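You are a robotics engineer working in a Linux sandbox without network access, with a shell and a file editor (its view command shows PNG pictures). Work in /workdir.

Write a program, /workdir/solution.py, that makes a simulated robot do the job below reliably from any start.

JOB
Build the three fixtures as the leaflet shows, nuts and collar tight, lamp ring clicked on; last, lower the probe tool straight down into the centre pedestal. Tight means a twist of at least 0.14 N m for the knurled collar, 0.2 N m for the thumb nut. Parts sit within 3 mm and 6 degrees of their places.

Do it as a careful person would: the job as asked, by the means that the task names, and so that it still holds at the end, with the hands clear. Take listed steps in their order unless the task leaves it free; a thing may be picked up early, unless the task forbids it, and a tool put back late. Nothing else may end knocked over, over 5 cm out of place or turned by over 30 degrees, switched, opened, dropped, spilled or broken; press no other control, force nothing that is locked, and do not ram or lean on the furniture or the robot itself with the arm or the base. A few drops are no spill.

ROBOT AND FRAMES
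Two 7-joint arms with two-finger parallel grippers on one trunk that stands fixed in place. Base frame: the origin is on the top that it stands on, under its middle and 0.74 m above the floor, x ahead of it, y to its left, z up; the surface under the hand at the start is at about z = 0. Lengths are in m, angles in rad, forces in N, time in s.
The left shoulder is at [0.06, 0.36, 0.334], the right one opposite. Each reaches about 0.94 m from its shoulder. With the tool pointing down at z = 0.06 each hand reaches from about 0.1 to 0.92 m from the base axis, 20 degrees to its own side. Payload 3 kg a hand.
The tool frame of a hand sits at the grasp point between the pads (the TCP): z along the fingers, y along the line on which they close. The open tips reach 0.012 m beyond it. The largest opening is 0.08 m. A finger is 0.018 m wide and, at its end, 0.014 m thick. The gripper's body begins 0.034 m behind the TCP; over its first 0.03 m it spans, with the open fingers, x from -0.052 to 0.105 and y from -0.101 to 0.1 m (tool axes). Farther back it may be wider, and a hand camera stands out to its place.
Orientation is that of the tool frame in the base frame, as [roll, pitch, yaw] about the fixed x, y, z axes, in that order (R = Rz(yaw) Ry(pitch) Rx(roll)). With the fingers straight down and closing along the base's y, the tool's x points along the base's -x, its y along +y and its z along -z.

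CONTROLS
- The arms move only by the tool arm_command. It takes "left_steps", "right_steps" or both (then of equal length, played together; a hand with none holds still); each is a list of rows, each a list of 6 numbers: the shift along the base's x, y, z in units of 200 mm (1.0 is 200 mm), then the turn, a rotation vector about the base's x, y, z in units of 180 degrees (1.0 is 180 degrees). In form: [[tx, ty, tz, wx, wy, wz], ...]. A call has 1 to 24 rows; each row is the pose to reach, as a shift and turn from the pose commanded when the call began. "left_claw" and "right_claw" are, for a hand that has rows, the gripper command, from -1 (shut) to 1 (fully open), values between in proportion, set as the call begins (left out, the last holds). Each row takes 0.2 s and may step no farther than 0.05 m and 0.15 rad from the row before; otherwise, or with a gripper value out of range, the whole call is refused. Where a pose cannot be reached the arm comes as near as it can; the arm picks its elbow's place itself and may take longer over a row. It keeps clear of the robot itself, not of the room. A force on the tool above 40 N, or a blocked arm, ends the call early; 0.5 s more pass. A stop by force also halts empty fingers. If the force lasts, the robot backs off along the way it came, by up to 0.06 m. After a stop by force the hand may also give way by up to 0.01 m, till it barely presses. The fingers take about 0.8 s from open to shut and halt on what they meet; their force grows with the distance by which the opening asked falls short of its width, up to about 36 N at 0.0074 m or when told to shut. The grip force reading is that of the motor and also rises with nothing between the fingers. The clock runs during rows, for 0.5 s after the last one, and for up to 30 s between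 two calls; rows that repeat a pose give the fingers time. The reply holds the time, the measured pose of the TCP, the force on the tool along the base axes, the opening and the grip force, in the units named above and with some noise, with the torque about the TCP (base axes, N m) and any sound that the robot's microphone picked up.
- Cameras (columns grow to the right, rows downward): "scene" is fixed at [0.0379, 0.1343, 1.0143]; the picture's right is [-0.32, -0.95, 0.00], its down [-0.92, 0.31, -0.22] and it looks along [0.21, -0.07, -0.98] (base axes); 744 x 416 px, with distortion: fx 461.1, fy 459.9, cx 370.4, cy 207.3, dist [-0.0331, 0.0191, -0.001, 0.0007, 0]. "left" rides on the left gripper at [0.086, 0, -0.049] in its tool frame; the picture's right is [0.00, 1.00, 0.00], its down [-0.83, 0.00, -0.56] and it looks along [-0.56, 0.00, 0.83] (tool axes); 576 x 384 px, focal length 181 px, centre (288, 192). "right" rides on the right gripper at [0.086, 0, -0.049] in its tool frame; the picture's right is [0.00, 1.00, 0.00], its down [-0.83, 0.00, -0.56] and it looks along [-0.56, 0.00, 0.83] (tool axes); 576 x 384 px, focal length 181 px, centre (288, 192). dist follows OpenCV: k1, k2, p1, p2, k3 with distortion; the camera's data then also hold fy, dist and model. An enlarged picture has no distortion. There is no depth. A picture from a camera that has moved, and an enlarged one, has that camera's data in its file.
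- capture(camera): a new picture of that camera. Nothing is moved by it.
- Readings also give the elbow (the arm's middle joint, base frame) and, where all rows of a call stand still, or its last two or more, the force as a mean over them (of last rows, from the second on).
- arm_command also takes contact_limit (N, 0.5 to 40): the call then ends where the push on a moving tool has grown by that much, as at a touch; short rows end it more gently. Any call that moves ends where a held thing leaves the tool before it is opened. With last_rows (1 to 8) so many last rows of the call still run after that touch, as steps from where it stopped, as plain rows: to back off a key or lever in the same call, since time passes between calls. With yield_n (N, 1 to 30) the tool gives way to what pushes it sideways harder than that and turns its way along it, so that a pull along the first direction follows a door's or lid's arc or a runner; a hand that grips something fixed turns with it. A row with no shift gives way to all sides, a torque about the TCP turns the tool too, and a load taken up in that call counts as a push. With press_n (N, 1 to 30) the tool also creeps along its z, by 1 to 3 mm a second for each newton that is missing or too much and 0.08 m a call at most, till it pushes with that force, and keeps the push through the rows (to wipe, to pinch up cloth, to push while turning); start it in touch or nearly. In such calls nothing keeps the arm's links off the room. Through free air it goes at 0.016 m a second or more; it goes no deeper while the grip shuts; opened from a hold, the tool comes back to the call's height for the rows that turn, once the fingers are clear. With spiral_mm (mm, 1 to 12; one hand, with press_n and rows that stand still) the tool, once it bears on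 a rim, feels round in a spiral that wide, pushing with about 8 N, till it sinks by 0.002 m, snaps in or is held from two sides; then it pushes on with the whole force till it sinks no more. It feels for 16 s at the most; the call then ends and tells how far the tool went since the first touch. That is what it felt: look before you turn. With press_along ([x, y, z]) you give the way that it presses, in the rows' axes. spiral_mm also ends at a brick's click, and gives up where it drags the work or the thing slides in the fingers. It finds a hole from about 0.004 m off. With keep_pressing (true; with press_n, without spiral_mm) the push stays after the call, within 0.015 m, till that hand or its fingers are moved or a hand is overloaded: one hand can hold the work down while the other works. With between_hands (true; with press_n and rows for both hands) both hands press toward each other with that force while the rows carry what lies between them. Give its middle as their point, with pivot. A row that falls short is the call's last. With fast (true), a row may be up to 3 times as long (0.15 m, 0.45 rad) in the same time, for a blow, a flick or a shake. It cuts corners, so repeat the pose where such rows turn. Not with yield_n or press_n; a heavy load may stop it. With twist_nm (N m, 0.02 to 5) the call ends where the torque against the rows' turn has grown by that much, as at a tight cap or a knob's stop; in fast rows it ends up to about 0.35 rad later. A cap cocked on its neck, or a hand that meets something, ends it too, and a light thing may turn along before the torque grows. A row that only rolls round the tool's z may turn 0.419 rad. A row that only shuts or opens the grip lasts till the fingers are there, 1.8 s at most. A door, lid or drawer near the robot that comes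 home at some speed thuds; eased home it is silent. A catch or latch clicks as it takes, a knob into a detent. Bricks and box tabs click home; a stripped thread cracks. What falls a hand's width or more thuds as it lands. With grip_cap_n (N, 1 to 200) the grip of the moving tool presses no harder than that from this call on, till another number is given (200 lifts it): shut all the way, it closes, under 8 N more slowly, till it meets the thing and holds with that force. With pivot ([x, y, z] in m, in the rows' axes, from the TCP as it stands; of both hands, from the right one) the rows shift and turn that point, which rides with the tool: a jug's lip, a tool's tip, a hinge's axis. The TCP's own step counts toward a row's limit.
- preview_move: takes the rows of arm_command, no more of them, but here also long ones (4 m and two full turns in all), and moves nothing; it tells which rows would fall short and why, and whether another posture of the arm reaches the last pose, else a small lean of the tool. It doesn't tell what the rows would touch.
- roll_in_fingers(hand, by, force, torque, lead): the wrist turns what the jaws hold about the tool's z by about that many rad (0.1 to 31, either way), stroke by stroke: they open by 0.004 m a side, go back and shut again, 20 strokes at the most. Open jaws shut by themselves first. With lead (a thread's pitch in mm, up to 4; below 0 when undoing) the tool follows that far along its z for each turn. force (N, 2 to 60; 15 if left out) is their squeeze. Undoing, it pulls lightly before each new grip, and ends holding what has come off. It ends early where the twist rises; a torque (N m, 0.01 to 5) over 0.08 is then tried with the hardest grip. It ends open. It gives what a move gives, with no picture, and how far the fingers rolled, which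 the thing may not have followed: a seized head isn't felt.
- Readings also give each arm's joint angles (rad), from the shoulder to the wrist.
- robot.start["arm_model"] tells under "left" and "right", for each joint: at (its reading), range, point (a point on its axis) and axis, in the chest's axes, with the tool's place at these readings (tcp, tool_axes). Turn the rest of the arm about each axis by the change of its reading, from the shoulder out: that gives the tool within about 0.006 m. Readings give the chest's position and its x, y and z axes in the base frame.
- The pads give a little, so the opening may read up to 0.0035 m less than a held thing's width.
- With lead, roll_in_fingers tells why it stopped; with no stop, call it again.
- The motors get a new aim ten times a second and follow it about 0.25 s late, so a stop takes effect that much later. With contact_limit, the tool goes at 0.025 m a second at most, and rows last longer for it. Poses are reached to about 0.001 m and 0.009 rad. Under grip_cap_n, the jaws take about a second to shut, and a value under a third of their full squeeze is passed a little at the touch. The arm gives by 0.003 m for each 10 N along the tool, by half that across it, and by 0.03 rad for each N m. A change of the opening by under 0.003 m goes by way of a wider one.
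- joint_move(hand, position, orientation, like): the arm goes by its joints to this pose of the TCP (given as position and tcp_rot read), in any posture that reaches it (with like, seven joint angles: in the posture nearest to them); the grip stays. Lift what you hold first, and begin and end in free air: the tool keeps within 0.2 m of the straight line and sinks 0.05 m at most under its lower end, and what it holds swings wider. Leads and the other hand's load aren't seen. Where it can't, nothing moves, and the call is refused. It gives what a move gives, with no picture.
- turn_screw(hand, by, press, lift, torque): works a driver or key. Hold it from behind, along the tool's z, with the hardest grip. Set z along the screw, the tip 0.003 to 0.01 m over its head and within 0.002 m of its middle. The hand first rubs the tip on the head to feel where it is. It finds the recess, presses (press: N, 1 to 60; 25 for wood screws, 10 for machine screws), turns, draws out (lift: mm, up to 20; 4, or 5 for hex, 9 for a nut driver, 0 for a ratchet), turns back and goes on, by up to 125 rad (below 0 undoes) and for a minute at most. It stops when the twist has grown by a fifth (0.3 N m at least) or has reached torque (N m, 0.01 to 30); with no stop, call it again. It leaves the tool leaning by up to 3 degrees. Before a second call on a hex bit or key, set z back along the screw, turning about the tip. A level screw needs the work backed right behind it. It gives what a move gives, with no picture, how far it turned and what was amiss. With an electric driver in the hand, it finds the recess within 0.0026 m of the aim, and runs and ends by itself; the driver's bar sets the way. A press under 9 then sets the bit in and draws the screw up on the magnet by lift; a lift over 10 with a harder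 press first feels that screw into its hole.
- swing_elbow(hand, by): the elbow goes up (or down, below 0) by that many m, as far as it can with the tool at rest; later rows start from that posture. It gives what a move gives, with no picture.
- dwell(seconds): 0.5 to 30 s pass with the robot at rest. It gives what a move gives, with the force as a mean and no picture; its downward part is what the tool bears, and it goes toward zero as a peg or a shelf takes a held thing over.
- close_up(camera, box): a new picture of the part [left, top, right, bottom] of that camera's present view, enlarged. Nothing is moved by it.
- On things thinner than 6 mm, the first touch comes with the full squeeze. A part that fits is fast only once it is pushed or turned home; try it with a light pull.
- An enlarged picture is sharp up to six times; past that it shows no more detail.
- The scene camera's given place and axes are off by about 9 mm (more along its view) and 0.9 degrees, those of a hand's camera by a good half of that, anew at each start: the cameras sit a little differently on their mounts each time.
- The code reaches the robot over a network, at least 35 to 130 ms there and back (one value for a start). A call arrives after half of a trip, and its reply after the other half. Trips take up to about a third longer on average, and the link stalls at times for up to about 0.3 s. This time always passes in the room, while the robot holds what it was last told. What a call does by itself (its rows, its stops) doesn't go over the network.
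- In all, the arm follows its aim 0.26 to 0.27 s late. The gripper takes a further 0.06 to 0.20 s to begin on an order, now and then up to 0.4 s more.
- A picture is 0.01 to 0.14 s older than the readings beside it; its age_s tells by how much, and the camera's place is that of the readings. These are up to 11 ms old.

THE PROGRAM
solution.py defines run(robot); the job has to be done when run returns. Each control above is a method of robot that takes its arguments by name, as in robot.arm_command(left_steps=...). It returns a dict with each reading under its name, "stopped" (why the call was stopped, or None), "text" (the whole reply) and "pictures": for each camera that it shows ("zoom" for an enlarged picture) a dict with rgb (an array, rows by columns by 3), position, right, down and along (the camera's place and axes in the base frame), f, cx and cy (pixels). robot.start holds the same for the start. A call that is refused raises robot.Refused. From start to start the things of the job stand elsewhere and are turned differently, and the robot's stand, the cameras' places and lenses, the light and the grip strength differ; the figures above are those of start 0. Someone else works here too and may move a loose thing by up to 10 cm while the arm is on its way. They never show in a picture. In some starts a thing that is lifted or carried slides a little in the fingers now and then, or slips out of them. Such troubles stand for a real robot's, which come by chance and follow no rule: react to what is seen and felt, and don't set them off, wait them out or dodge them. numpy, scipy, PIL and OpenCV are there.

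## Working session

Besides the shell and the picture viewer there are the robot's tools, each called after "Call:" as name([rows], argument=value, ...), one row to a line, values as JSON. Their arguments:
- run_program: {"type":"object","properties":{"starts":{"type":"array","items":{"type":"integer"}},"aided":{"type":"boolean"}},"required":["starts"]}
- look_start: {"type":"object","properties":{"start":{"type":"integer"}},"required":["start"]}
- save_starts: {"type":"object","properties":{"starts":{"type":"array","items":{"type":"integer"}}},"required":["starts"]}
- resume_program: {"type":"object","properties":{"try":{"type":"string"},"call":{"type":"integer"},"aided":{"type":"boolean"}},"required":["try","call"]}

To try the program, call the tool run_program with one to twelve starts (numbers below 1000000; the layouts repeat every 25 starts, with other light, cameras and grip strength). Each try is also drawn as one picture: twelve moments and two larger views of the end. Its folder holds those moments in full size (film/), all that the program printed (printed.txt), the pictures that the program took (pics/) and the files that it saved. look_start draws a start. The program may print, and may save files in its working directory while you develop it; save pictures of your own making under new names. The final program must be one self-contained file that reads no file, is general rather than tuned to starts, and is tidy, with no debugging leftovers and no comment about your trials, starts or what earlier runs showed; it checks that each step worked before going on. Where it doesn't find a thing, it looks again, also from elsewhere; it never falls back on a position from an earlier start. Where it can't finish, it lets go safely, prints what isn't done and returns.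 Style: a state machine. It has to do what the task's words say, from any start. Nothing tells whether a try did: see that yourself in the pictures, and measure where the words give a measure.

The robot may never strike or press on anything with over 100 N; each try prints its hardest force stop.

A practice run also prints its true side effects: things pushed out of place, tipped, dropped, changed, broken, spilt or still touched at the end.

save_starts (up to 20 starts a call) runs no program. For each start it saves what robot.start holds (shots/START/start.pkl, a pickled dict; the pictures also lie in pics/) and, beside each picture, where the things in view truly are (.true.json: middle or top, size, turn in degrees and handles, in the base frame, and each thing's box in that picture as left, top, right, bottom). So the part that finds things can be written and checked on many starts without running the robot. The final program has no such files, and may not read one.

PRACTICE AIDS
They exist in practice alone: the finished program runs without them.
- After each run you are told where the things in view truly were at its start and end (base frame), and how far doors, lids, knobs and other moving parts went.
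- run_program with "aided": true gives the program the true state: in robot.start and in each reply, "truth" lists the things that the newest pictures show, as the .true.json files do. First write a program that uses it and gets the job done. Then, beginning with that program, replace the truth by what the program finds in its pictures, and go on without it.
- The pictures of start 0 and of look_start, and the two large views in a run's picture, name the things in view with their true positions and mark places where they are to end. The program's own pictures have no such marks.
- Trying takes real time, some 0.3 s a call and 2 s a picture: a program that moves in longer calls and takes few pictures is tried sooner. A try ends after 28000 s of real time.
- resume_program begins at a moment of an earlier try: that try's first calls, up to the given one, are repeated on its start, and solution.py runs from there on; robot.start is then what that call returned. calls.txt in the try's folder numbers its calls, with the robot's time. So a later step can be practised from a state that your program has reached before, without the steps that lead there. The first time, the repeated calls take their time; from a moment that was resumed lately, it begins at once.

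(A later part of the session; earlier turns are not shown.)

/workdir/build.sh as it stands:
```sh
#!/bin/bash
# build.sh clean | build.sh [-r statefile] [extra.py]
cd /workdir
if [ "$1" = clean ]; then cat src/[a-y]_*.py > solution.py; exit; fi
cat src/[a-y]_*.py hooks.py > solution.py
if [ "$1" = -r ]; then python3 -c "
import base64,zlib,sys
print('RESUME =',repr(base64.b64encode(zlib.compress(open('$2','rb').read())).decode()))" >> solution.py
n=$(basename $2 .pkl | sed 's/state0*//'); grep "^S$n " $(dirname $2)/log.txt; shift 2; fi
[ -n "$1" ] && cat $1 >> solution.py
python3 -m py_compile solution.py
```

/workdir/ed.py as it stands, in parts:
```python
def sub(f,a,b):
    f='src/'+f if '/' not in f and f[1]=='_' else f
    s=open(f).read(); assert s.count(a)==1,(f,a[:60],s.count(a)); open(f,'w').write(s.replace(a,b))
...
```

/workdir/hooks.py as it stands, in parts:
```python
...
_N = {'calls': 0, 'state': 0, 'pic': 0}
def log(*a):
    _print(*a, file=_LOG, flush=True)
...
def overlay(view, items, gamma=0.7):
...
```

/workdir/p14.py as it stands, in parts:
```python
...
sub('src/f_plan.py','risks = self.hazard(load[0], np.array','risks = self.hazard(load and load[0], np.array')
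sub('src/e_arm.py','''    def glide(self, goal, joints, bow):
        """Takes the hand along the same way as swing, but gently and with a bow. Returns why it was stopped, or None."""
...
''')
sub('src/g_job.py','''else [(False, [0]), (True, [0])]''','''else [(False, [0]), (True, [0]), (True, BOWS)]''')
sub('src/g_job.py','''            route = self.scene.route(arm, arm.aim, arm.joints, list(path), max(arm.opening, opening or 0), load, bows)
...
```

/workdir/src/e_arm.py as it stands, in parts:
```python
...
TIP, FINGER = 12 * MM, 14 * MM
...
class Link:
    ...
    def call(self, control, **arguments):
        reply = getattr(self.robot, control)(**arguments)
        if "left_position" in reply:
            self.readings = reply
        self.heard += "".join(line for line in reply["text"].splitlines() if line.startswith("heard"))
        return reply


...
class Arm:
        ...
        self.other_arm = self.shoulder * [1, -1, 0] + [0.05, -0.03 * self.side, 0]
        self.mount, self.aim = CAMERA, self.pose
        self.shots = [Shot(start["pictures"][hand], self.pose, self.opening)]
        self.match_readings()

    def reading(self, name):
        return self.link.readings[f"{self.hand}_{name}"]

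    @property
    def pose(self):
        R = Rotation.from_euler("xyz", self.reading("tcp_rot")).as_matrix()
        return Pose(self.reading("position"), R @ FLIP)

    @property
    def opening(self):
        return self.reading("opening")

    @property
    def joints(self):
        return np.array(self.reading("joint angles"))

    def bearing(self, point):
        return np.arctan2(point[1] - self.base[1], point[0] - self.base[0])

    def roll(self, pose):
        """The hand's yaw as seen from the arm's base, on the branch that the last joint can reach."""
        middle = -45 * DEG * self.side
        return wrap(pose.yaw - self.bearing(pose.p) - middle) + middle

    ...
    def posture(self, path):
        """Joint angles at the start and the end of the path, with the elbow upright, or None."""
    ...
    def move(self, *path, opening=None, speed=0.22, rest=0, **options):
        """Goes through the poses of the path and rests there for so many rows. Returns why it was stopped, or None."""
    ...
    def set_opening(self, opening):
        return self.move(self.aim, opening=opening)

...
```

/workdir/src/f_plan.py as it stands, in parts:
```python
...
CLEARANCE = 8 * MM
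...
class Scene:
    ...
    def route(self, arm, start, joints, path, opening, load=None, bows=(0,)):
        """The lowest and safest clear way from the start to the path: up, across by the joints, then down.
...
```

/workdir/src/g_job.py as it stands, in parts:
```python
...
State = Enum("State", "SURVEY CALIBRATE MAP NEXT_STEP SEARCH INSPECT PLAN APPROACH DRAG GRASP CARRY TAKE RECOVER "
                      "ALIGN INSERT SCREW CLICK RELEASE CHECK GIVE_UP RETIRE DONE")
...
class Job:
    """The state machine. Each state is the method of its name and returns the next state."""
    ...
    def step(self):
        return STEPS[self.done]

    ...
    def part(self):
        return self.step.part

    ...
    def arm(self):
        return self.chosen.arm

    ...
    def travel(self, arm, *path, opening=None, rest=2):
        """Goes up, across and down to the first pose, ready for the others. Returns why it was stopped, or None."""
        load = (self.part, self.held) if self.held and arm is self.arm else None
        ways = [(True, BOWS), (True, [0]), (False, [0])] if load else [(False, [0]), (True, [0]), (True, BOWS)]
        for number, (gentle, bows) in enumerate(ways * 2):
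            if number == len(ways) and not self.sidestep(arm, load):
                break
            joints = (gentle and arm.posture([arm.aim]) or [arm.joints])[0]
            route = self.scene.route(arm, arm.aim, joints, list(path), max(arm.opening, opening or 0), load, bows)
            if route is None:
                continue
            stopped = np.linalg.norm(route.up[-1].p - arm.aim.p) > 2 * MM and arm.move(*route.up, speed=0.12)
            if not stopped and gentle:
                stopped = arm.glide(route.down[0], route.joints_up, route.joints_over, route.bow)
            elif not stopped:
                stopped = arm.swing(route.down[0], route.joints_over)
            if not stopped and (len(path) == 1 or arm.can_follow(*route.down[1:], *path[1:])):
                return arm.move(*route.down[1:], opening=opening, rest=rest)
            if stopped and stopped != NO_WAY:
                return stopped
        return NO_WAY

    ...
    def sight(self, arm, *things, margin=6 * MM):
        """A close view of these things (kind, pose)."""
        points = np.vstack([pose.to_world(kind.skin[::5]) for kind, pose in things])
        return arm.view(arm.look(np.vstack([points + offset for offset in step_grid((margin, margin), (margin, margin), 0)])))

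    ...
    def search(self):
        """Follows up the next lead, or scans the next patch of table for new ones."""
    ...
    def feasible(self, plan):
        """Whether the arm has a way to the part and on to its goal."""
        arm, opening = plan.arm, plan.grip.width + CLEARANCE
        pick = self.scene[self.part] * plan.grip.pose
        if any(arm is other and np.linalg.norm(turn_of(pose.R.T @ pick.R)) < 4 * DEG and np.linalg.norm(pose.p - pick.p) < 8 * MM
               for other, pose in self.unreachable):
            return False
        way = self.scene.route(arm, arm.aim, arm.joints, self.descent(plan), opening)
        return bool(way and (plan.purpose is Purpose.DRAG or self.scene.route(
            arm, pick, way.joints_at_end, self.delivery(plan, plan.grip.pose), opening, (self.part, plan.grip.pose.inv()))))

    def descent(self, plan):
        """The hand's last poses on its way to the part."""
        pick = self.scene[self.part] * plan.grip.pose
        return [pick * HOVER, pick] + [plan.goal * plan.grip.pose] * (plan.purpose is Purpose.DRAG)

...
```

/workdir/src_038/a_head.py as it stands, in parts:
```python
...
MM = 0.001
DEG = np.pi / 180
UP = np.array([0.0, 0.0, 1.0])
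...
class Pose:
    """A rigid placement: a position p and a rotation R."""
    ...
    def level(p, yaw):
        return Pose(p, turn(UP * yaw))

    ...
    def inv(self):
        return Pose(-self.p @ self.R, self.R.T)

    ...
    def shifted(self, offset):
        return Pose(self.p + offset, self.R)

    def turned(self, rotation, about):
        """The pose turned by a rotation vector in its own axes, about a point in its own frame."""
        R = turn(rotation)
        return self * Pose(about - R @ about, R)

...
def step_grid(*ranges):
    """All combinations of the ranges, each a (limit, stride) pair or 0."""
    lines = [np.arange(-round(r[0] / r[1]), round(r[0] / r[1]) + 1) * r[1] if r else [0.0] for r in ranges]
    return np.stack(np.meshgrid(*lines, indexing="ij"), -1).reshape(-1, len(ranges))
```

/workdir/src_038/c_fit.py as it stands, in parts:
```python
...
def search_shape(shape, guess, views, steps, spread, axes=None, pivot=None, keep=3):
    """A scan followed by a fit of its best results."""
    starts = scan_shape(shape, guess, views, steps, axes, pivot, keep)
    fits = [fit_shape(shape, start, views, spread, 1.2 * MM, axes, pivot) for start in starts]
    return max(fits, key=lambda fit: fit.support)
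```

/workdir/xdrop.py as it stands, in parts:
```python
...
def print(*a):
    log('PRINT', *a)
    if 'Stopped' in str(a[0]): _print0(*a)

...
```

```bash
cd /workdir && cat > p15.py <<'E'
from ed import *
sub('e_arm.py','''    def bearing(self, point):''','''    @property
    def upright(self):
        """The joint angles that the arm would have where it is, with its elbow upright."""
        return (self.posture([self.aim]) or [self.joints])[0]

    def bearing(self, point):''')
sub('g_job.py','''            joints = (gentle and arm.posture([arm.aim]) or [arm.joints])[0]
''','''            joints = arm.upright if gentle else arm.joints
''')
sub('g_job.py','way = self.scene.route(arm, arm.aim, arm.joints, self.descent(plan), opening)','way = self.scene.route(arm, arm.aim, arm.upright, self.descent(plan), opening)')
E
python3 p15.py; for d in runs/032_start3 runs/032_start4 runs/038_start6; do grep "^S.*NEXT_STEP" $d/log.txt | awk '{printf "%s ", $NF}'; echo; grep roll_in $d/log.txt | sed -E 's/\{.*\} ->//; s/F\[.*q\[[^]]*\]//' | cut -c1-200; done
```

```text
102 182 272 359 654 949 1012 1102 1168 1243 1303 1358 1429 1631 1717 1791 1851 1934 1993 
  *#223 t414 l0 roll_in_fingers  (309.9 36.2 42.4 y136.5 t0.3) o38.5  fingers rolled: 10.001 | strokes: 5
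  *#225 t456 l0 roll_in_fingers  (309.9 36.4 44.1 y103.1 t0.1) o38.3  fingers rolled: 10.001 | strokes: 4
  *#227 t507 l0 roll_in_fingers  (310.2 36.1 45.2 y-110.1 t0.6) o38.3  fingers rolled: 10.001 | strokes: 5
  *#229 t553 l0 roll_in_fingers  (310.3 36.0 45.1 y-143.0 t0.4) o39.1  fingers rolled: 10.001 | strokes: 5
  *#231 t600 l0 roll_in_fingers  (310.0 35.9 48.1 y-175.7 t0.5) o37.6  fingers rolled: 10.001 | strokes: 5
  *#233 t630 l0 roll_in_fingers  (310.0 36.1 47.2 y156.2 t0.2) o37.4  fingers rolled: 3.508 | strokes: 4 | stopped: the twist at the wrist rose to the torque asked for
  *#302 t799 l0 roll_in_fingers  (310.2 -209.3 47.5 y106.9 t0.6) o38.9  fingers rolled: 10.001 | strokes: 4
  *#304 t840 l0 roll_in_fingers  (310.2 -208.6 46.9 y73.9 t0.7) o37.8  fingers rolled: 10.001 | strokes: 4
  *#306 t892 l0 roll_in_fingers  (309.9 -209.2 47.2 y-139.4 t0.2) o37.8  fingers rolled: 10.001 | strokes: 5
  *#308 t934 l0 roll_in_fingers  (309.9 -208.8 48.1 y106.1 t0.1) o37.5  fingers rolled: 8.203 | strokes: 5 | stopped: the twist at the wrist rose to the torque asked for
  *#630 t1476 r0 roll_in_fingers  (309.6 -49.5 63.1 y-81.8 t0.7) o41.8  fingers rolled: 10.001 | strokes: 4
  *#632 t1525 r0 roll_in_fingers  (310.0 -50.0 63.3 y105.0 t0.7) o41.9  fingers rolled: 6.946 | strokes: 5 | stopped: the twist at the wrist rose to the torque asked for
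103 184 287 382 596 811 892 1014 1079 1177 1230 1286 1348 1521 1616 1700 1754 1812 1864 
  *#231 t432 l0 roll_in_fingers  (310.0 35.9 42.7 y137.1 t0.3) o38.5  fingers rolled: 10.001 | strokes: 5
  *#233 t473 l0 roll_in_fingers  (309.8 36.4 44.1 y103.8 t0.8) o38.1  fingers rolled: 10.001 | strokes: 4
  *#235 t522 l0 roll_in_fingers  (309.8 35.9 44.1 y-109.5 t0.7) o37.8  fingers rolled: 10.001 | strokes: 5
  *#237 t564 l0 roll_in_fingers  (309.8 36.2 47.0 y158.4 t0.1) o37.8  fingers rolled: 7.906 | strokes: 5 | stopped: the twist at the wrist rose to the torque asked for
  *#279 t665 l0 roll_in_fingers  (310.0 -208.6 45.3 y106.4 t0.4) o38.5  fingers rolled: 10.001 | strokes: 4
  *#281 t706 l0 roll_in_fingers  (310.0 -208.6 46.2 y73.1 t0.2) o38.1  fingers rolled: 10.001 | strokes: 4
  *#283 t755 l0 roll_in_fingers  (310.3 -208.8 46.9 y-139.8 t0.6) o38.1  fingers rolled: 10.001 | strokes: 5
  *#285 t795 l0 roll_in_fingers  (309.2 -209.4 48.0 y-153.8 t0.0) o38.6  fingers rolled: 6.423 | strokes: 5 | stopped: the twist at the wrist rose to the torque asked for
  *#625 t1379 r0 roll_in_fingers  (309.6 -49.7 63.0 y-81.9 t0.1) o42.3  fingers rolled: 10.001 | strokes: 4
  *#627 t1427 r0 roll_in_fingers  (310.0 -50.6 63.5 y96.4 t0.3) o43.1  fingers rolled: 6.946 | strokes: 5 | stopped: the twist at the wrist rose to the torque asked for
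96 142 199 320 694 1160 1191 1303 1346 1458 1528 1593 1632 1816 1887 1961 2005 2045 2075 
  *#212 t391 l0 roll_in_fingers  (309.9 36.1 42.8 y136.6 t0.1) o37.7  fingers rolled: 10.001 | strokes: 5
  *#214 t432 l0 roll_in_fingers  (309.8 36.2 43.1 y103.8 t0.6) o37.7  fingers rolled: 10.001 | strokes: 4
  *#216 t481 l0 roll_in_fingers  (310.2 36.3 43.2 y-109.1 t0.8) o37.8  fingers rolled: 10.001 | strokes: 5
  *#218 t525 l0 roll_in_fingers  (310.1 36.2 44.9 y-141.6 t0.3) o37.2  fingers rolled: 10.001 | strokes: 5
  *#220 t572 l0 roll_in_fingers  (310.6 36.0 48.4 y-174.4 t0.8) o38.2  fingers rolled: 10.001 | strokes: 5
  *#222 t619 l0 roll_in_fingers  (310.2 35.7 47.3 y152.9 t0.7) o38.4  fingers rolled: 10.001 | strokes: 5
  *#224 t665 l0 roll_in_fingers  (309.3 35.8 47.3 y120.1 t0.5) o38.2  fingers rolled: 10.001 | strokes: 4
  *#226 t705 l0 roll_in_fingers  (309.6 36.3 46.7 y160.1 t0.1) o38.6  fingers rolled: 5.515 | strokes: 4 | stopped: the twist at the wrist rose to the torque asked for
  *#273 t818 l0 roll_in_fingers  (310.0 -209.4 46.1 y106.7 t0.8) o37.8  fingers rolled: 10.001 | strokes: 4
  *#275 t859 l0 roll_in_fingers  (310.2 -209.1 46.3 y73.5 t0.4) o37.8  fingers rolled: 10.001 | strokes: 4
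  *#277 t908 l0 roll_in_fingers  (310.4 -208.8 47.8 y-139.8 t0.8) o37.8  fingers rolled: 10.001 | strokes: 5
  *#279 t952 l0 roll_in_fingers  (309.9 -208.9 48.8 y-172.7 t0.5) o38.0  fingers rolled: 10.001 | strokes: 5
  *#281 t1000 l0 roll_in_fingers  (309.9 -209.0 49.2 y154.4 t0.5) o37.7  fingers rolled: 10.001 | strokes: 5
  *#283 t1048 l0 roll_in_fingers  (308.7 -208.1 50.4 y121.0 t0.3) o37.6  fingers rolled: 10.001 | strokes: 4
  *#285 t1093 l0 roll_in_fingers  (310.1 -209.2 48.4 y87.6 t0.3) o37.6  fingers rolled: 10.001 | strokes: 4
  *#287 t1149 l0 roll_in_fingers  (310.2 -209.0 49.6 y-125.5 t0.7) o37.6  fingers rolled: 10.001 | strokes: 5
  *#289 t1196 l0 roll_in_fingers  (310.3 -208.7 49.5 y-158.3 t0.2) o37.6  fingers rolled: 10.001 | strokes: 5
  *#291 t1242 l0 roll_in_fingers  (310.3 -209.0 50.4 y168.8 t0.8) o37.6  fingers rolled: 10.001 | strokes: 5
  *#293 t1282 l0 roll_in_fingers  (309.4 -209.2 49.1 y-158.2 t0.2) o37.4  fingers rolled: 5.707 | strokes: 5 | stopped: the twist at the wrist rose to the torque asked for
  *#548 t1740 r0 roll_in_fingers  (309.8 -49.9 63.8 y-81.6 t0.3) o42.4  fingers rolled: 10.001 | strokes: 4
  *#550 t1788 r0 roll_in_fingers  (310.0 -49.9 64.5 y84.2 t0.3) o42.9  fingers rolled: 6.946 | strokes: 5 | stopped: the twist at the wrist rose to the torque asked for
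```

```bash
cd /workdir && cat src/b_parts.py; grep -h "roll_in" runs/0[12][0-9]_start*/log.txt runs/03[0-5]_start*/log.txt | wc -l; python3 - <<'E'
import glob,re
for f in sorted(glob.glob('runs/0*_start*/log.txt')):
    out=[];tot=0
    for l in open(f):
        m=re.search(r'fingers rolled: ([\d.]+)',l)
        if m:
            tot+=float(m[1])
            if 'stopped' in l: out.append('%.0f'%tot); tot=0
    if out: print(f.split('/')[1],' '.join(out),end=' | ')
E
```

```text
# ---------------------------------------------------------------- the things of the job
# Sizes in mm. A thing's frame has its origin under its middle, u along the row and v away from the robot.

class Kind:
    """What a thing looks like.

    face: the height of the outline by which it is searched for.
    period: the turn after which it looks the same (0 for a round thing).
    paint: a prism inside it, on whose outline the colour is read.
    tint: its colour against the table's, as log red/green and log blue/green.
    topples: the turns about u and v, in degrees, after which it can also lie still.
    """

    def __init__(self, name, shape, face=0, period=360, paint=None, tint=(0, 0), topples=()):
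        self.name, self.shape, self.paint, self.tint = name, shape, paint, np.array(tint)
        self.face, self.period = face * MM, period * DEG
        self.height = max(prism.high for prism in shape)
        self.middle = UP * self.height / 2
        self.size = shape_size(shape)
        self.reach = np.hypot(self.size, self.height / 2)
        self.skin = skin(shape)
        self.rests = [self.grounded(Pose(-self.middle).turned(np.r_[angles, 0] * DEG, self.middle)) for angles in [(0, 0), *topples]]

    def attitudes(self, stride):
        """Poses with the thing's middle at the origin, turned every way."""
        for tilt in np.linspace(0, np.pi, round(np.pi / stride) + 1):
            yaws = np.linspace(0, 2 * np.pi, max(round(2 * np.pi * np.sin(tilt) / stride), 1), endpoint=False)
            for yaw, spin in product(yaws, np.arange(0, max(self.period - DEG, DEG), stride)):
                yield Pose((0, 0, 0), turn(UP * yaw) @ turn([tilt, 0, 0]) @ turn(UP * spin)) * Pose(-self.middle)

    def grounded(self, pose, level=0.0):
        """The pose shifted up or down so that the thing's lowest point is at this level."""
        return pose.shifted(UP * (level - self.lowest(pose)))

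    def at_rest(self, pose):
        """The thing let down to lie still in the nearest way that it can, with its middle over the origin."""
        ups = [turn(UP * yaw) @ rest.R[2] for rest in self.rests for yaw in np.arange(0, 2 * np.pi, self.period or DEG)]
        up = pose.R @ max(ups, key=lambda up: up @ pose.R[2])
        R = turn(np.cross(up, UP) / np.sinc(np.arccos(min(up[2], 1)) / np.pi)) @ pose.R
        return self.grounded(Pose(-R @ self.middle, R))

    def lowest(self, pose):
        return pose.to_world(self.skin)[:, 2].min()


SIDE, OVER = (90, 0), (180, 0)
RUST, BRASS, RED = (0.6, -0.38), (0.22, -0.7), (1.2, 0.08)
BASE_PLATE = Kind("base plate", [
    box(178.4, 58.3, 0, 0, 12, v=0.6), pocket(46.7, 26.7, 0, 12, u=-118, kind="line"),
    pocket(31.7, 40.75, 0, 12, v=11, kind="line"), pocket(52.7, 26.7, 0, 12, u=122, kind="line"),
    rod(2.5, 12, 20.5, -158, -18, "bulk"), rod(2.5, 12, 22, -22.2, 0, "bulk"), rod(2.5, 12, 22, 22.2, 0, "bulk"),
    rod(2.5, 12, 19.5, 106, 0, "bulk"), rod(3, 12, 37, -86.2, 0, "bulk"), rod(3, 12, 38, 158.7, 0, "bulk"),
    pocket(178, 9, 0, 12, v=-48, kind="print"), *(pocket(6, 6, 0, 12, u, 50, "print") for u in (-169, 169))],
    12, 360, pocket(170, 50, 0, 10))
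PARTS_RACK = Kind("parts rack", [box(84.5, 16.5, 0, 3, 13.5), box(98.5, 16.6, 0, 0, 3)],
                  13.5, 180, pocket(80, 13, 0, 8), RUST)
TOOL_RACK = Kind("tool rack", [box(84, 14, 0, 38.4, 49.5), box(98, 14, 0, 0, 3),
                               box(3, 14, 0, 3, 38.4, u=-81), box(3, 14, 0, 3, 38.4, u=81)],
                 49.5, 180, pocket(80, 11, 0, 42), RUST)
LEAFLET = Kind("leaflet", [box(210, 148.5, 0, -1, 0, v=148.5)])
LEAFLET.skin += UP * 4 * MM  # a wider berth, since a hand's edge could pass between the points of so large a face
LEAFLET_SLOPE = 62 * DEG
STAND = Kind("plate stand", [box(28, 15, 0, 0, 3), box(2, 15, 0, 3, 11, u=-11), box(2, 15, 0, 3, 11, u=11)],
             3, 180, pocket(25, 12, 0, 2), RUST)

ROTARY = Kind("rotary base", [
    box(46, 26, 3, 0, 12), hole(10.3, 12, -14), hole(3.7, 12, 32), hole(2.8, 12, -40, -18),
    rod(1.9, 12, 16.3, -30, 12), rod(1.9, 12, 16.3, 2, -12), bore(3.4, 32), bore(2.85, -40, -18)],
    12, 360, pocket(42, 22, 0, 9), topples=[OVER])
NEST = Kind("nest base", [
    box(51.7, 25.8, 3, 0, 12.5), pocket(31.4, 20.45, 0, 12.6, u=-16), hole(3, 8.6, -16), hole(3.55, 12.6, 36.5),
    bore(3.45, -16), bore(3.3, 36.5)], 12.6, 360, pocket(48, 22, 0, 9), topples=[OVER])
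PEDESTAL = Kind("pedestal block", [
    box(30.4, 39.9, 3, 0, 5.1), box(13.4, 13.4, 0, 5.1, 33.5, v=-11), rod(11, 33.5, 39.7, 0, -11),
    hole(8.85, 39.7, 0, -11), rod(9.1, 5.1, 15, 0, 25.3), hole(7.5, 15, 0, 25.3),
    hole(3.1, 5.1, -22.5, -11), hole(3.1, 5.1, 22.5, -11), bore(3.1, -22.5, -11), bore(3.1, 22.5, -11)],
    5.1, 360, pocket(27, 36, 0, 4), topples=[(117, 0), (0, 120), (0, -120), (-144, 0)])
HOUSING = Kind("reader housing", [
    box(30.8, 19.9, 4, 0, 14.4), pocket(26.9, 16, 2, 14.4), hole(2.9, 12.9, 16, 5)],
    14.4, 360, pocket(26, 16, 0, 12), (0.12, -0.7), [OVER])
STEEL = Kind("steel plate", [
    box(21.8, 18.85, 2, 0, 4.9), hole(10.85, 4.9), hole(2.8, 4.9, -16, 12), hole(2.8, 4.9, 16, -12),
    bore(10.85), bore(2.8, -16, 12), bore(2.8, 16, -12)], 4.9, 180, pocket(18, 15, 8, 4), topples=[OVER])
NUTS = [Kind(name, [rod(12.2, 7, 16.9), hole(3.25, 16.9), rod(7.45, 0, 7), bore(4.2)], 16.9, 0, hole(8, 15), BRASS, [(57, 0), SIDE, OVER])
        for name in ("first thumb nut", "second thumb nut")]
BLUE_RING = Kind("blue ring", [rod(14.9, 0, 9), hole(11, 9), bore(11)], 9, 0, hole(13, 8), (-0.68, 0.56), [SIDE])
LAMP_RING = Kind("lamp ring", [rod(11.3, 0.1, 9.3), hole(3.15, 9.5), bore(9.6)], 9.5, 0, hole(7.5, 9), RED, [SIDE, OVER])
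COLLAR = Kind("knurled collar", [rod(13.65, 0, 13), hole(8.8, 13), bore(11.2)], 13, 0, hole(11.2, 12), topples=[SIDE, OVER])
CELL = Kind("green cell", [rod(7.1, 17.5, 23.4), rod(2.1, 23.4, 24.8), rod(7.1, 0, 17.5), bore(6.6)],
            23.4, 0, hole(3, 22), topples=[SIDE])
CHROME = Kind("chrome barrel", [rod(9.9, 12.3, 35.3), hole(8.2, 36), hole(7.15, 35.2), rod(9.9, 1, 12.3), bore(9),
                                rod(8.7, 0, 1, kind="bulk")],
              36, 0, hole(8.5, 35), topples=[SIDE, OVER])
CORE = Kind("brass core", [rod(8.9, 23.6, 30.8), pocket(1.75, 4.5, 0, 30.8), rod(6.85, 0.9, 23.6), bore(6.1),
                           rod(5.8, 0, 1, kind="bulk")], 30.8, 180, hole(6.5, 29), BRASS, [(85, 0), OVER])
CONTACT = Kind("spring contact", [rod(5.4, 0.9, 36.7), rod(1.75, 36.7, 40.1), bore(4.6), rod(4.3, 0, 1, kind="bulk")],
               37, 0, hole(3.5, 25), RED, [SIDE])
BARREL = Kind("pedestal barrel", [rod(8.55, 0, 61.8), hole(2.4, 62), bore(5.85)], 62, 0, hole(5.5, 60), topples=[SIDE, OVER])
PROBE = Kind("probe tool", [
    box(14.6, 9.9, 3.5, 51.5, 64), box(9.1, 7.8, 0, 47, 51.5), box(6.35, 6.35, 0, 35.4, 47), rod(1.1, 0, 35.4),
    pocket(3.8, 5.7, 0, 64, u=-8.3), pocket(3.8, 5.7, 0, 64, u=8.3), box(20.5, 1.5, 0, 54, 58, kind="bulk")],
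    64, 180, pocket(11, 7, 0, 60), topples=[(87, 0), OVER])
KEY = Kind("key tool", [
    box(15.7, 10.7, 3.5, 45.2, 61.3), box(10.8, 9.1, 0, 39.6, 45.2), box(8.35, 8.35, 0, 24.5, 39.6),
    box(1.33, 3.9, 0, 0, 24.5), pocket(3.8, 5.7, 0, 61.3, u=-9.5), pocket(3.8, 5.7, 0, 61.3, u=9.5),
    box(21.5, 1.5, 0, 50, 54, kind="bulk")], 61.3, 180, pocket(12, 8, 0, 57), topples=[(84, 0), OVER])
STYLUS = Kind("stylus tool", [
    box(13.8, 10.35, 3.5, 53.6, 68.7), box(8.9, 8.9, 0, 49, 53.6), box(7.1, 7.1, 0, 38, 49), rod(2.44, 0, 38),
    pocket(3.8, 5.7, 0, 68.7, u=-7.55), pocket(3.8, 5.7, 0, 68.7, u=7.55), box(19.5, 1.5, 0, 58, 62, kind="bulk")],
    68.7, 180, pocket(10, 7, 0, 64), topples=[(84, 0), OVER])
TOOLS = (PROBE, KEY, STYLUS)

# What each rack holds: the part, its place along the rack and the height of its foot.
SLOTS = {PARTS_RACK: ((CHROME, -63, 4), (CORE, -21, 4), (CONTACT, 21, 4), (BARREL, 63, 4)),
         TOOL_RACK: ((PROBE, -56, 14.5), (KEY, 0, 25.5), (STYLUS, 56, 12))}


class Thing:
    """A thing of some kind and where it was last seen."""

    def __init__(self, kind, pose):
        self.kind, self.pose, self.points = kind, pose, pose.to_world(kind.skin)


138
017_start3 45 39 | 018_start3 3 | 026_start3 19 | 028_start3 19 | 029_start2 46 46 | 029_start5 57 | 029_start6 40 41 | 031_start0 98 48 19 | 031_start1 44 74 19 | 031_start2 58 85 19 | 031_start5 66 38 | 031_start6 46 105 19 | 031_start7 57 | 032_start3 54 38 17 | 032_start4 38 36 17 | 038_start6 76 106 17 | 038_start7 98 | 
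```

```bash
cd /workdir && cat > x.py <<'E'
def gauge(self):
    arm=self.arm; v=self.sight(arm,(self.part,self.chosen.goal.shifted(UP*0.003)))
    g=self.chosen.goal.shifted(UP*0.004)
    f=search_shape(self.part.shape,g,[v],step_grid(0,0,(6*MM,0.5*MM),0,0,0),[0.2*MM,0.2*MM,2*MM,0.003,0.003,0])
    _N['pic']+=1; overlay(v,[(self.part.shape,f.pose)]).save('fit%03d.jpg'%_N['pic'])
    log('  *nut height %.2f sup %.2f'%((f.pose.p[2]-self.chosen.goal.p[2])*1000,f.support))
def screw(self):
    arm, seated, twist = self.arm, self.chosen.goal * self.held.inv(), self.step.twist
    gauge(self)
    stroke = min(arm.roll(arm.aim) + (45 * arm.side + 145) * DEG, 145 * DEG)
    arm.move(arm.aim.turned(-UP * stroke, np.zeros(3)), press_n=4, press_along=[0, 0, -1], twist_nm=twist)
    arm.set_opening(self.chosen.grip.width + CLEARANCE)
    gauge(self)
    for k in range(6):
        arm.move(Pose.level(seated.p + UP * MM, arm.pose.yaw), speed=0.03, rest=1)
        reply = self.link.call("roll_in_fingers", hand=arm.hand, by=10, force=20, torque=twist * 1.5, lead=1.0)
        if k==0: log(reply['text'])
        arm.aim = arm.pose
        gauge(self)
        if reply["stopped"] or "stopped:" in reply["text"]:
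            break
    return State.DONE
Job.screw=screw
E
./build.sh -r runs/038_start7/state070.pkl x.py
```

```text
S70 #213 SCREW first thumb nut real 410 
```

Call:
resume_program(try="runs/038_start7", call=213)

```text
start 7: the program ran to its end; ended at 555 s after 16 calls; force stops 0; side effects: none; picture: runs/039_start7/film.png
truly, at the start (base frame, m): rotary base middle [0.267, 0.237, 0.009], turned -90.0 degrees; steel plate middle [0.347, 0.206, 0.011], turned -91.0 degrees; chrome barrel middle [0.405, 0.288, 0.022], turned -90.0 degrees; blue ring middle [0.144, 0.238, 0.005], turned -102.0 degrees; brass core middle [0.405, 0.246, 0.02], turned -90.0 degrees; trial key tool middle [0.405, -0.325, 0.056], turned -90.0 degrees; pedestal block middle [0.293, -0.416, 0.02], turned -111.0 degrees; green cell middle [0.311, 0.366, 0.013], turned -97.0 degrees; spring contact middle [0.405, 0.204, 0.024], turned -90.0 degrees; pedestal barrel middle [0.405, 0.162, 0.035], turned -90.0 degrees; trial probe tool middle [0.405, -0.269, 0.047], turned -90.0 degrees; nest base middle [0.185, -0.333, 0.006], turned -84.0 degrees; reader housing middle [0.319, -0.294, 0.007], turned -96.0 degrees; trial stylus tool middle [0.405, -0.381, 0.047], turned -90.0 degrees; knurled collar middle [0.322, 0.32, 0.007], turned -55.0 degrees; lamp ring middle [0.179, 0.384, 0.005], turned -117.0 degrees
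truly, at the end (base frame, m): rotary base middle [0.31, 0.068, 0.021], turned -90.0 degrees; chrome barrel middle [0.405, 0.288, 0.022], turned -90.0 degrees; blue ring middle [0.144, 0.238, 0.005], turned -102.0 degrees; brass core middle [0.405, 0.246, 0.02], turned -90.0 degrees; trial key tool middle [0.405, -0.325, 0.056], turned -90.0 degrees; pedestal block middle [0.321, -0.05, 0.032], turned -90.0 degrees; spring contact middle [0.405, 0.204, 0.024], turned -90.0 degrees; pedestal barrel middle [0.405, 0.162, 0.035], turned -90.0 degrees; trial probe tool middle [0.405, -0.269, 0.047], turned -90.0 degrees; nest base middle [0.19, -0.29, 0.006], turned -78.0 degrees; reader housing middle [0.319, -0.294, 0.007], turned -96.0 degrees; trial stylus tool middle [0.405, -0.381, 0.047], turned -90.0 degrees; lamp ring middle [0.179, 0.384, 0.005], turned -117.0 degrees; thumb nut middle [0.31, 0.036, 0.033], turned -164.0 degrees; thumb nut middle [0.464, -0.382, 0.009], turned -69.0 degrees; leaflet middle [0.582, 0.083, 0.133], turned -80.0 degrees
```

```bash
cd /workdir; cut -c1-250 runs/039_start7/log.txt
```

```text
S70 #213 SCREW first thumb nut real 176 
  *nut height 6.34 sup 0.95
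  *#215 t369 l19  {'press_n': 4, 'press_along': [0, 0, -1], 'twist_nm': 0.2} -> (311.0 35.9 50.6 y170.0 t0.2) o24.0 F[4.3, -2.3, 6.1] T[0.05, -0.04, 0.04] q[-0.0,0.4,0.7,2.6,-0.9,0.4,-1.8] 
   #216 t371 l1  {'left_claw': -0.19} -> (311.0 35.8 50.6 y169.9 t0.1) o32.0 F[0.1, 0.3, 0.4] T[0.0, 0.01, -0.02] q[-0.0,0.4,0.7,2.6,-0.9,0.4,-1.8] 
  *nut height 5.83 sup 0.97
   #218 t372 l2   -> (308.2 37.3 44.2 y169.9 t0.1) o32.0 F[-0.3, 0.6, 0.8] T[0.0, 0.01, -0.01] q[0.0,0.4,0.7,2.6,-0.9,0.3,-1.7] 
  *#219 t412 l0 roll_in_fingers {'by': 10, 'force': 20, 'torque': 0.3, 'lead': 1.0} -> (309.9 36.1 42.4 y136.9 t0.4) o38.5 F[0.1, -0.8, 0.1] T[0.0, 0.03, -0.01] q[-0.1,0.5,0.8,2.6,-1.0,0.4,-2.2] fingers rolled: 10.001 | strokes: 5
clock: 412.2
left_position: [0.3099, 0.0361, 0.0424]
left_tcp_rot: [-3.134, 0.002, -0.752]
left_wrist_force: [0.1, -0.8, 0.1]
left_mean force: [0.24, -0.18, -0.19]
left_ft_torque: [0.0, 0.03, -0.01]
left_opening: 0.0385
left_gripper_force: 0.0
left_joint angles: [-0.061, 0.475, 0.784, 2.578, -1.019, 0.396, -2.244]
left_elbow: [0.2609, 0.3151, 0.5846]
right_position: [0.3603, -0.6399, 0.2801]
right_tcp_rot: [-3.138, -0.004, 2.789]
right_wrist_force: [0.3, 0.8, 0.0]
right_mean force: [0.06, -0.11, -0.05]
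right_ft_torque: [0.02, 0.02, 0.02]
right_opening: 0.0481
right_gripper_force: 0.0
right_joint angles: [-0.726, -0.347, -0.023, 2.583, -0.014, 0.908, -0.386]
right_elbow: [0.0381, -0.3398, 0.6582]
chest position: [0.0, -0.0001, 0.3338]
chest axes: [[1.0, 0.0, 0.0], [0.0, 1.0, 0.0], [0.0, 0.0, 1.0]]
fingers rolled: 10.001
strokes: 5
  *nut height 4.39 sup 0.95
   #221 t414 l2   -> (309.5 37.7 45.5 y136.9 t0.1) o38.5 F[0.9, 0.0, 0.9] T[-0.02, 0.0, -0.04] q[-0.1,0.5,0.8,2.6,-1.0,0.4,-2.3] 
  *#222 t453 l0 roll_in_fingers {'by': 10, 'force': 20, 'torque': 0.3, 'lead': 1.0} -> (310.0 36.3 44.4 y103.6 t0.3) o38.0 F[-0.1, -0.6, 0.0] T[-0.01, 0.0, -0.01] q[-0.2,0.5,0.9,2.6,-1.1,0.5,-2.8] fingers rolled: 10.001 | strokes: 4
  *nut height 3.04 sup 0.99
   #224 t455 l2   -> (308.7 36.8 44.9 y103.6 t0.3) o38.0 F[-0.6, 0.0, -0.5] T[-0.01, 0.02, 0.04] q[-0.2,0.5,0.9,2.6,-1.1,0.4,-2.8] 
  *#225 t503 l0 roll_in_fingers {'by': 10, 'force': 20, 'torque': 0.3, 'lead': 1.0} -> (310.1 36.1 44.0 y-110.3 t0.5) o37.5 F[-0.5, 0.0, -0.7] T[-0.01, 0.05, 0.02] q[0.3,0.3,0.5,2.6,-0.6,0.2,-0.5] fingers rolled: 10.001 | strokes: 5
  *nut height 1.19 sup 0.99
   #227 t504 l2   -> (309.8 36.1 45.0 y-110.3 t0.2) o37.5 F[0.2, 0.5, 0.3] T[0.0, 0.0, -0.02] q[0.3,0.3,0.5,2.6,-0.6,0.3,-0.5] 
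  *#228 t555 l0 roll_in_fingers {'by': 10, 'force': 20, 'torque': 0.3, 'lead': 1.0} -> (309.9 35.9 44.2 y-120.5 t0.2) o37.4 F[-0.2, -0.5, 0.4] T[0.03, 0.0, 0.03] q[0.3,0.4,0.5,2.6,-0.7,0.3,-0.7] fingers rolled: 7.418 | strokes: 6 | stopped: the twist
  *nut height 0.38 sup 0.99
```

```bash
cd /workdir && cat > p16.py <<'E'
from ed import *
sub('g_job.py','''        arm, seated, twist = self.arm, self.chosen.goal * self.held.inv(), self.step.twist
''','''        arm, twist = self.arm, self.step.twist
        rim = self.chosen.goal.p + UP * (TIP + self.part.height / 2 + 0.5 * MM)
''')
sub('g_job.py','''arm.move(Pose.level(seated.p + UP * MM, arm.pose.yaw), speed=0.03, rest=1)''','''arm.move(Pose.level(rim, arm.pose.yaw), speed=0.03, rest=1)''')
E
python3 p16.py; ./build.sh
```

```text
(no output)
```

Call:
run_program(starts=[7,5])

```text
start 7: the program ran to its end; ended at 1144 s after 448 calls; force stops 0; side effects: none; picture: runs/040_start7/film.png
truly, at the start (base frame, m): rotary base middle [0.267, 0.237, 0.009], turned -90.0 degrees; steel plate middle [0.347, 0.206, 0.011], turned -91.0 degrees; chrome barrel middle [0.405, 0.288, 0.022], turned -90.0 degrees; blue ring middle [0.144, 0.238, 0.005], turned -102.0 degrees; brass core middle [0.405, 0.246, 0.02], turned -90.0 degrees; trial key tool middle [0.405, -0.325, 0.056], turned -90.0 degrees; pedestal block middle [0.293, -0.416, 0.02], turned -111.0 degrees; green cell middle [0.311, 0.366, 0.013], turned -97.0 degrees; spring contact middle [0.405, 0.204, 0.024], turned -90.0 degrees; pedestal barrel middle [0.405, 0.162, 0.035], turned -90.0 degrees; trial probe tool middle [0.405, -0.269, 0.047], turned -90.0 degrees; nest base middle [0.185, -0.333, 0.006], turned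 -84.0 degrees; reader housing middle [0.319, -0.294, 0.007], turned -96.0 degrees; trial stylus tool middle [0.405, -0.381, 0.047], turned -90.0 degrees; knurled collar middle [0.322, 0.32, 0.007], turned -55.0 degrees; lamp ring middle [0.179, 0.384, 0.005], turned -117.0 degrees
truly, at the end (base frame, m): rotary base middle [0.31, 0.068, 0.021], turned -90.0 degrees; steel plate middle [0.347, 0.206, 0.011], turned -91.0 degrees; chrome barrel middle [0.405, 0.288, 0.022], turned -90.0 degrees; blue ring middle [0.144, 0.238, 0.005], turned -102.0 degrees; brass core middle [0.405, 0.246, 0.02], turned -90.0 degrees; trial key tool middle [0.405, -0.325, 0.056], turned -90.0 degrees; pedestal block middle [0.321, -0.05, 0.032], turned -90.0 degrees; green cell middle [0.311, 0.366, 0.013], turned -97.0 degrees; spring contact middle [0.405, 0.204, 0.024], turned -90.0 degrees; pedestal barrel middle [0.405, 0.162, 0.035], turned -90.0 degrees; trial probe tool middle [0.405, -0.269, 0.047], turned -90.0 degrees; nest base middle [0.31, -0.172, 0.018], turned -90.0 degrees; reader housing middle [0.319, -0.294, 0.007], turned -96.0 degrees; trial stylus tool middle [0.405, -0.381, 0.047], turned -90.0 degrees; knurled collar middle [0.322, 0.32, 0.007], turned -55.0 degrees; lamp ring middle [0.179, 0.384, 0.005], turned -117.0 degrees
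second thumb nut: there is no way to grip it
second thumb nut: there is no way to grip it
second thumb nut: there is no way to grip it
second thumb nut: there is no way to grip it
Stopped at the second thumb nut: there is no way to grip it.
Not done: second thumb nut, chrome barrel, steel plate, brass core, blue ring, spring contact, green cell, pedestal barrel, knurled collar, lamp ring, reader housing, key tool, stylus tool, probe tool

start 5: the program ran to its end; ended at 1119 s after 508 calls; force stops 0; side effects: none; picture: runs/040_start5/film.png
truly, at the start (base frame, m): rotary base middle [0.251, 0.222, 0.009], turned -98.0 degrees; steel plate middle [0.326, 0.18, 0.009], turned -56.0 degrees; chrome barrel middle [0.405, 0.288, 0.022], turned -90.0 degrees; blue ring middle [0.181, 0.248, 0.005], turned -110.0 degrees; brass core middle [0.405, 0.246, 0.02], turned -90.0 degrees; trial key tool middle [0.405, -0.325, 0.056], turned -90.0 degrees; pedestal block middle [0.315, -0.455, 0.02], turned -116.0 degrees; green cell middle [0.297, 0.307, 0.013], turned -64.0 degrees; spring contact middle [0.405, 0.204, 0.024], turned -90.0 degrees; pedestal barrel middle [0.405, 0.162, 0.035], turned -90.0 degrees; trial probe tool middle [0.405, -0.269, 0.047], turned -90.0 degrees; nest base middle [0.181, -0.207, 0.006], turned -82.0 degrees; reader housing middle [0.296, -0.298, 0.007], turned -102.0 degrees; trial stylus tool middle [0.405, -0.381, 0.047], turned -90.0 degrees; knurled collar middle [0.339, 0.34, 0.007], turned -97.0 degrees; lamp ring middle [0.305, 0.419, 0.005], turned -95.0 degrees
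truly, at the end (base frame, m): rotary base middle [0.31, 0.068, 0.021], turned -90.0 degrees; steel plate middle [0.326, 0.18, 0.009], turned -56.0 degrees; chrome barrel middle [0.405, 0.288, 0.022], turned -90.0 degrees; blue ring middle [0.181, 0.248, 0.005], turned -110.0 degrees; brass core middle [0.405, 0.246, 0.02], turned -90.0 degrees; trial key tool middle [0.405, -0.325, 0.056], turned -90.0 degrees; pedestal block middle [0.321, -0.05, 0.032], turned -90.0 degrees; green cell middle [0.297, 0.307, 0.013], turned -64.0 degrees; spring contact middle [0.405, 0.204, 0.024], turned -90.0 degrees; pedestal barrel middle [0.405, 0.162, 0.035], turned -90.0 degrees; trial probe tool middle [0.405, -0.269, 0.047], turned -90.0 degrees; nest base middle [0.31, -0.172, 0.018], turned -90.0 degrees; reader housing middle [0.296, -0.298, 0.007], turned -102.0 degrees; trial stylus tool middle [0.405, -0.381, 0.047], turned -90.0 degrees; knurled collar middle [0.339, 0.34, 0.007], turned -97.0 degrees; lamp ring middle [0.305, 0.419, 0.005], turned -95.0 degrees
nest base: it slipped out of the fingers
nest base: the fingers met something on their way to it
nest base: the fingers met something on their way to it
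second thumb nut: there is no way to grip it
second thumb nut: there is no way to grip it
second thumb nut: there is no way to grip it
second thumb nut: there is no way to grip it
Stopped at the second thumb nut: there is no way to grip it.
Not done: second thumb nut, chrome barrel, steel plate, brass core, blue ring, spring contact, green cell, pedestal barrel, knurled collar, lamp ring, reader housing, key tool, stylus tool, probe tool
```

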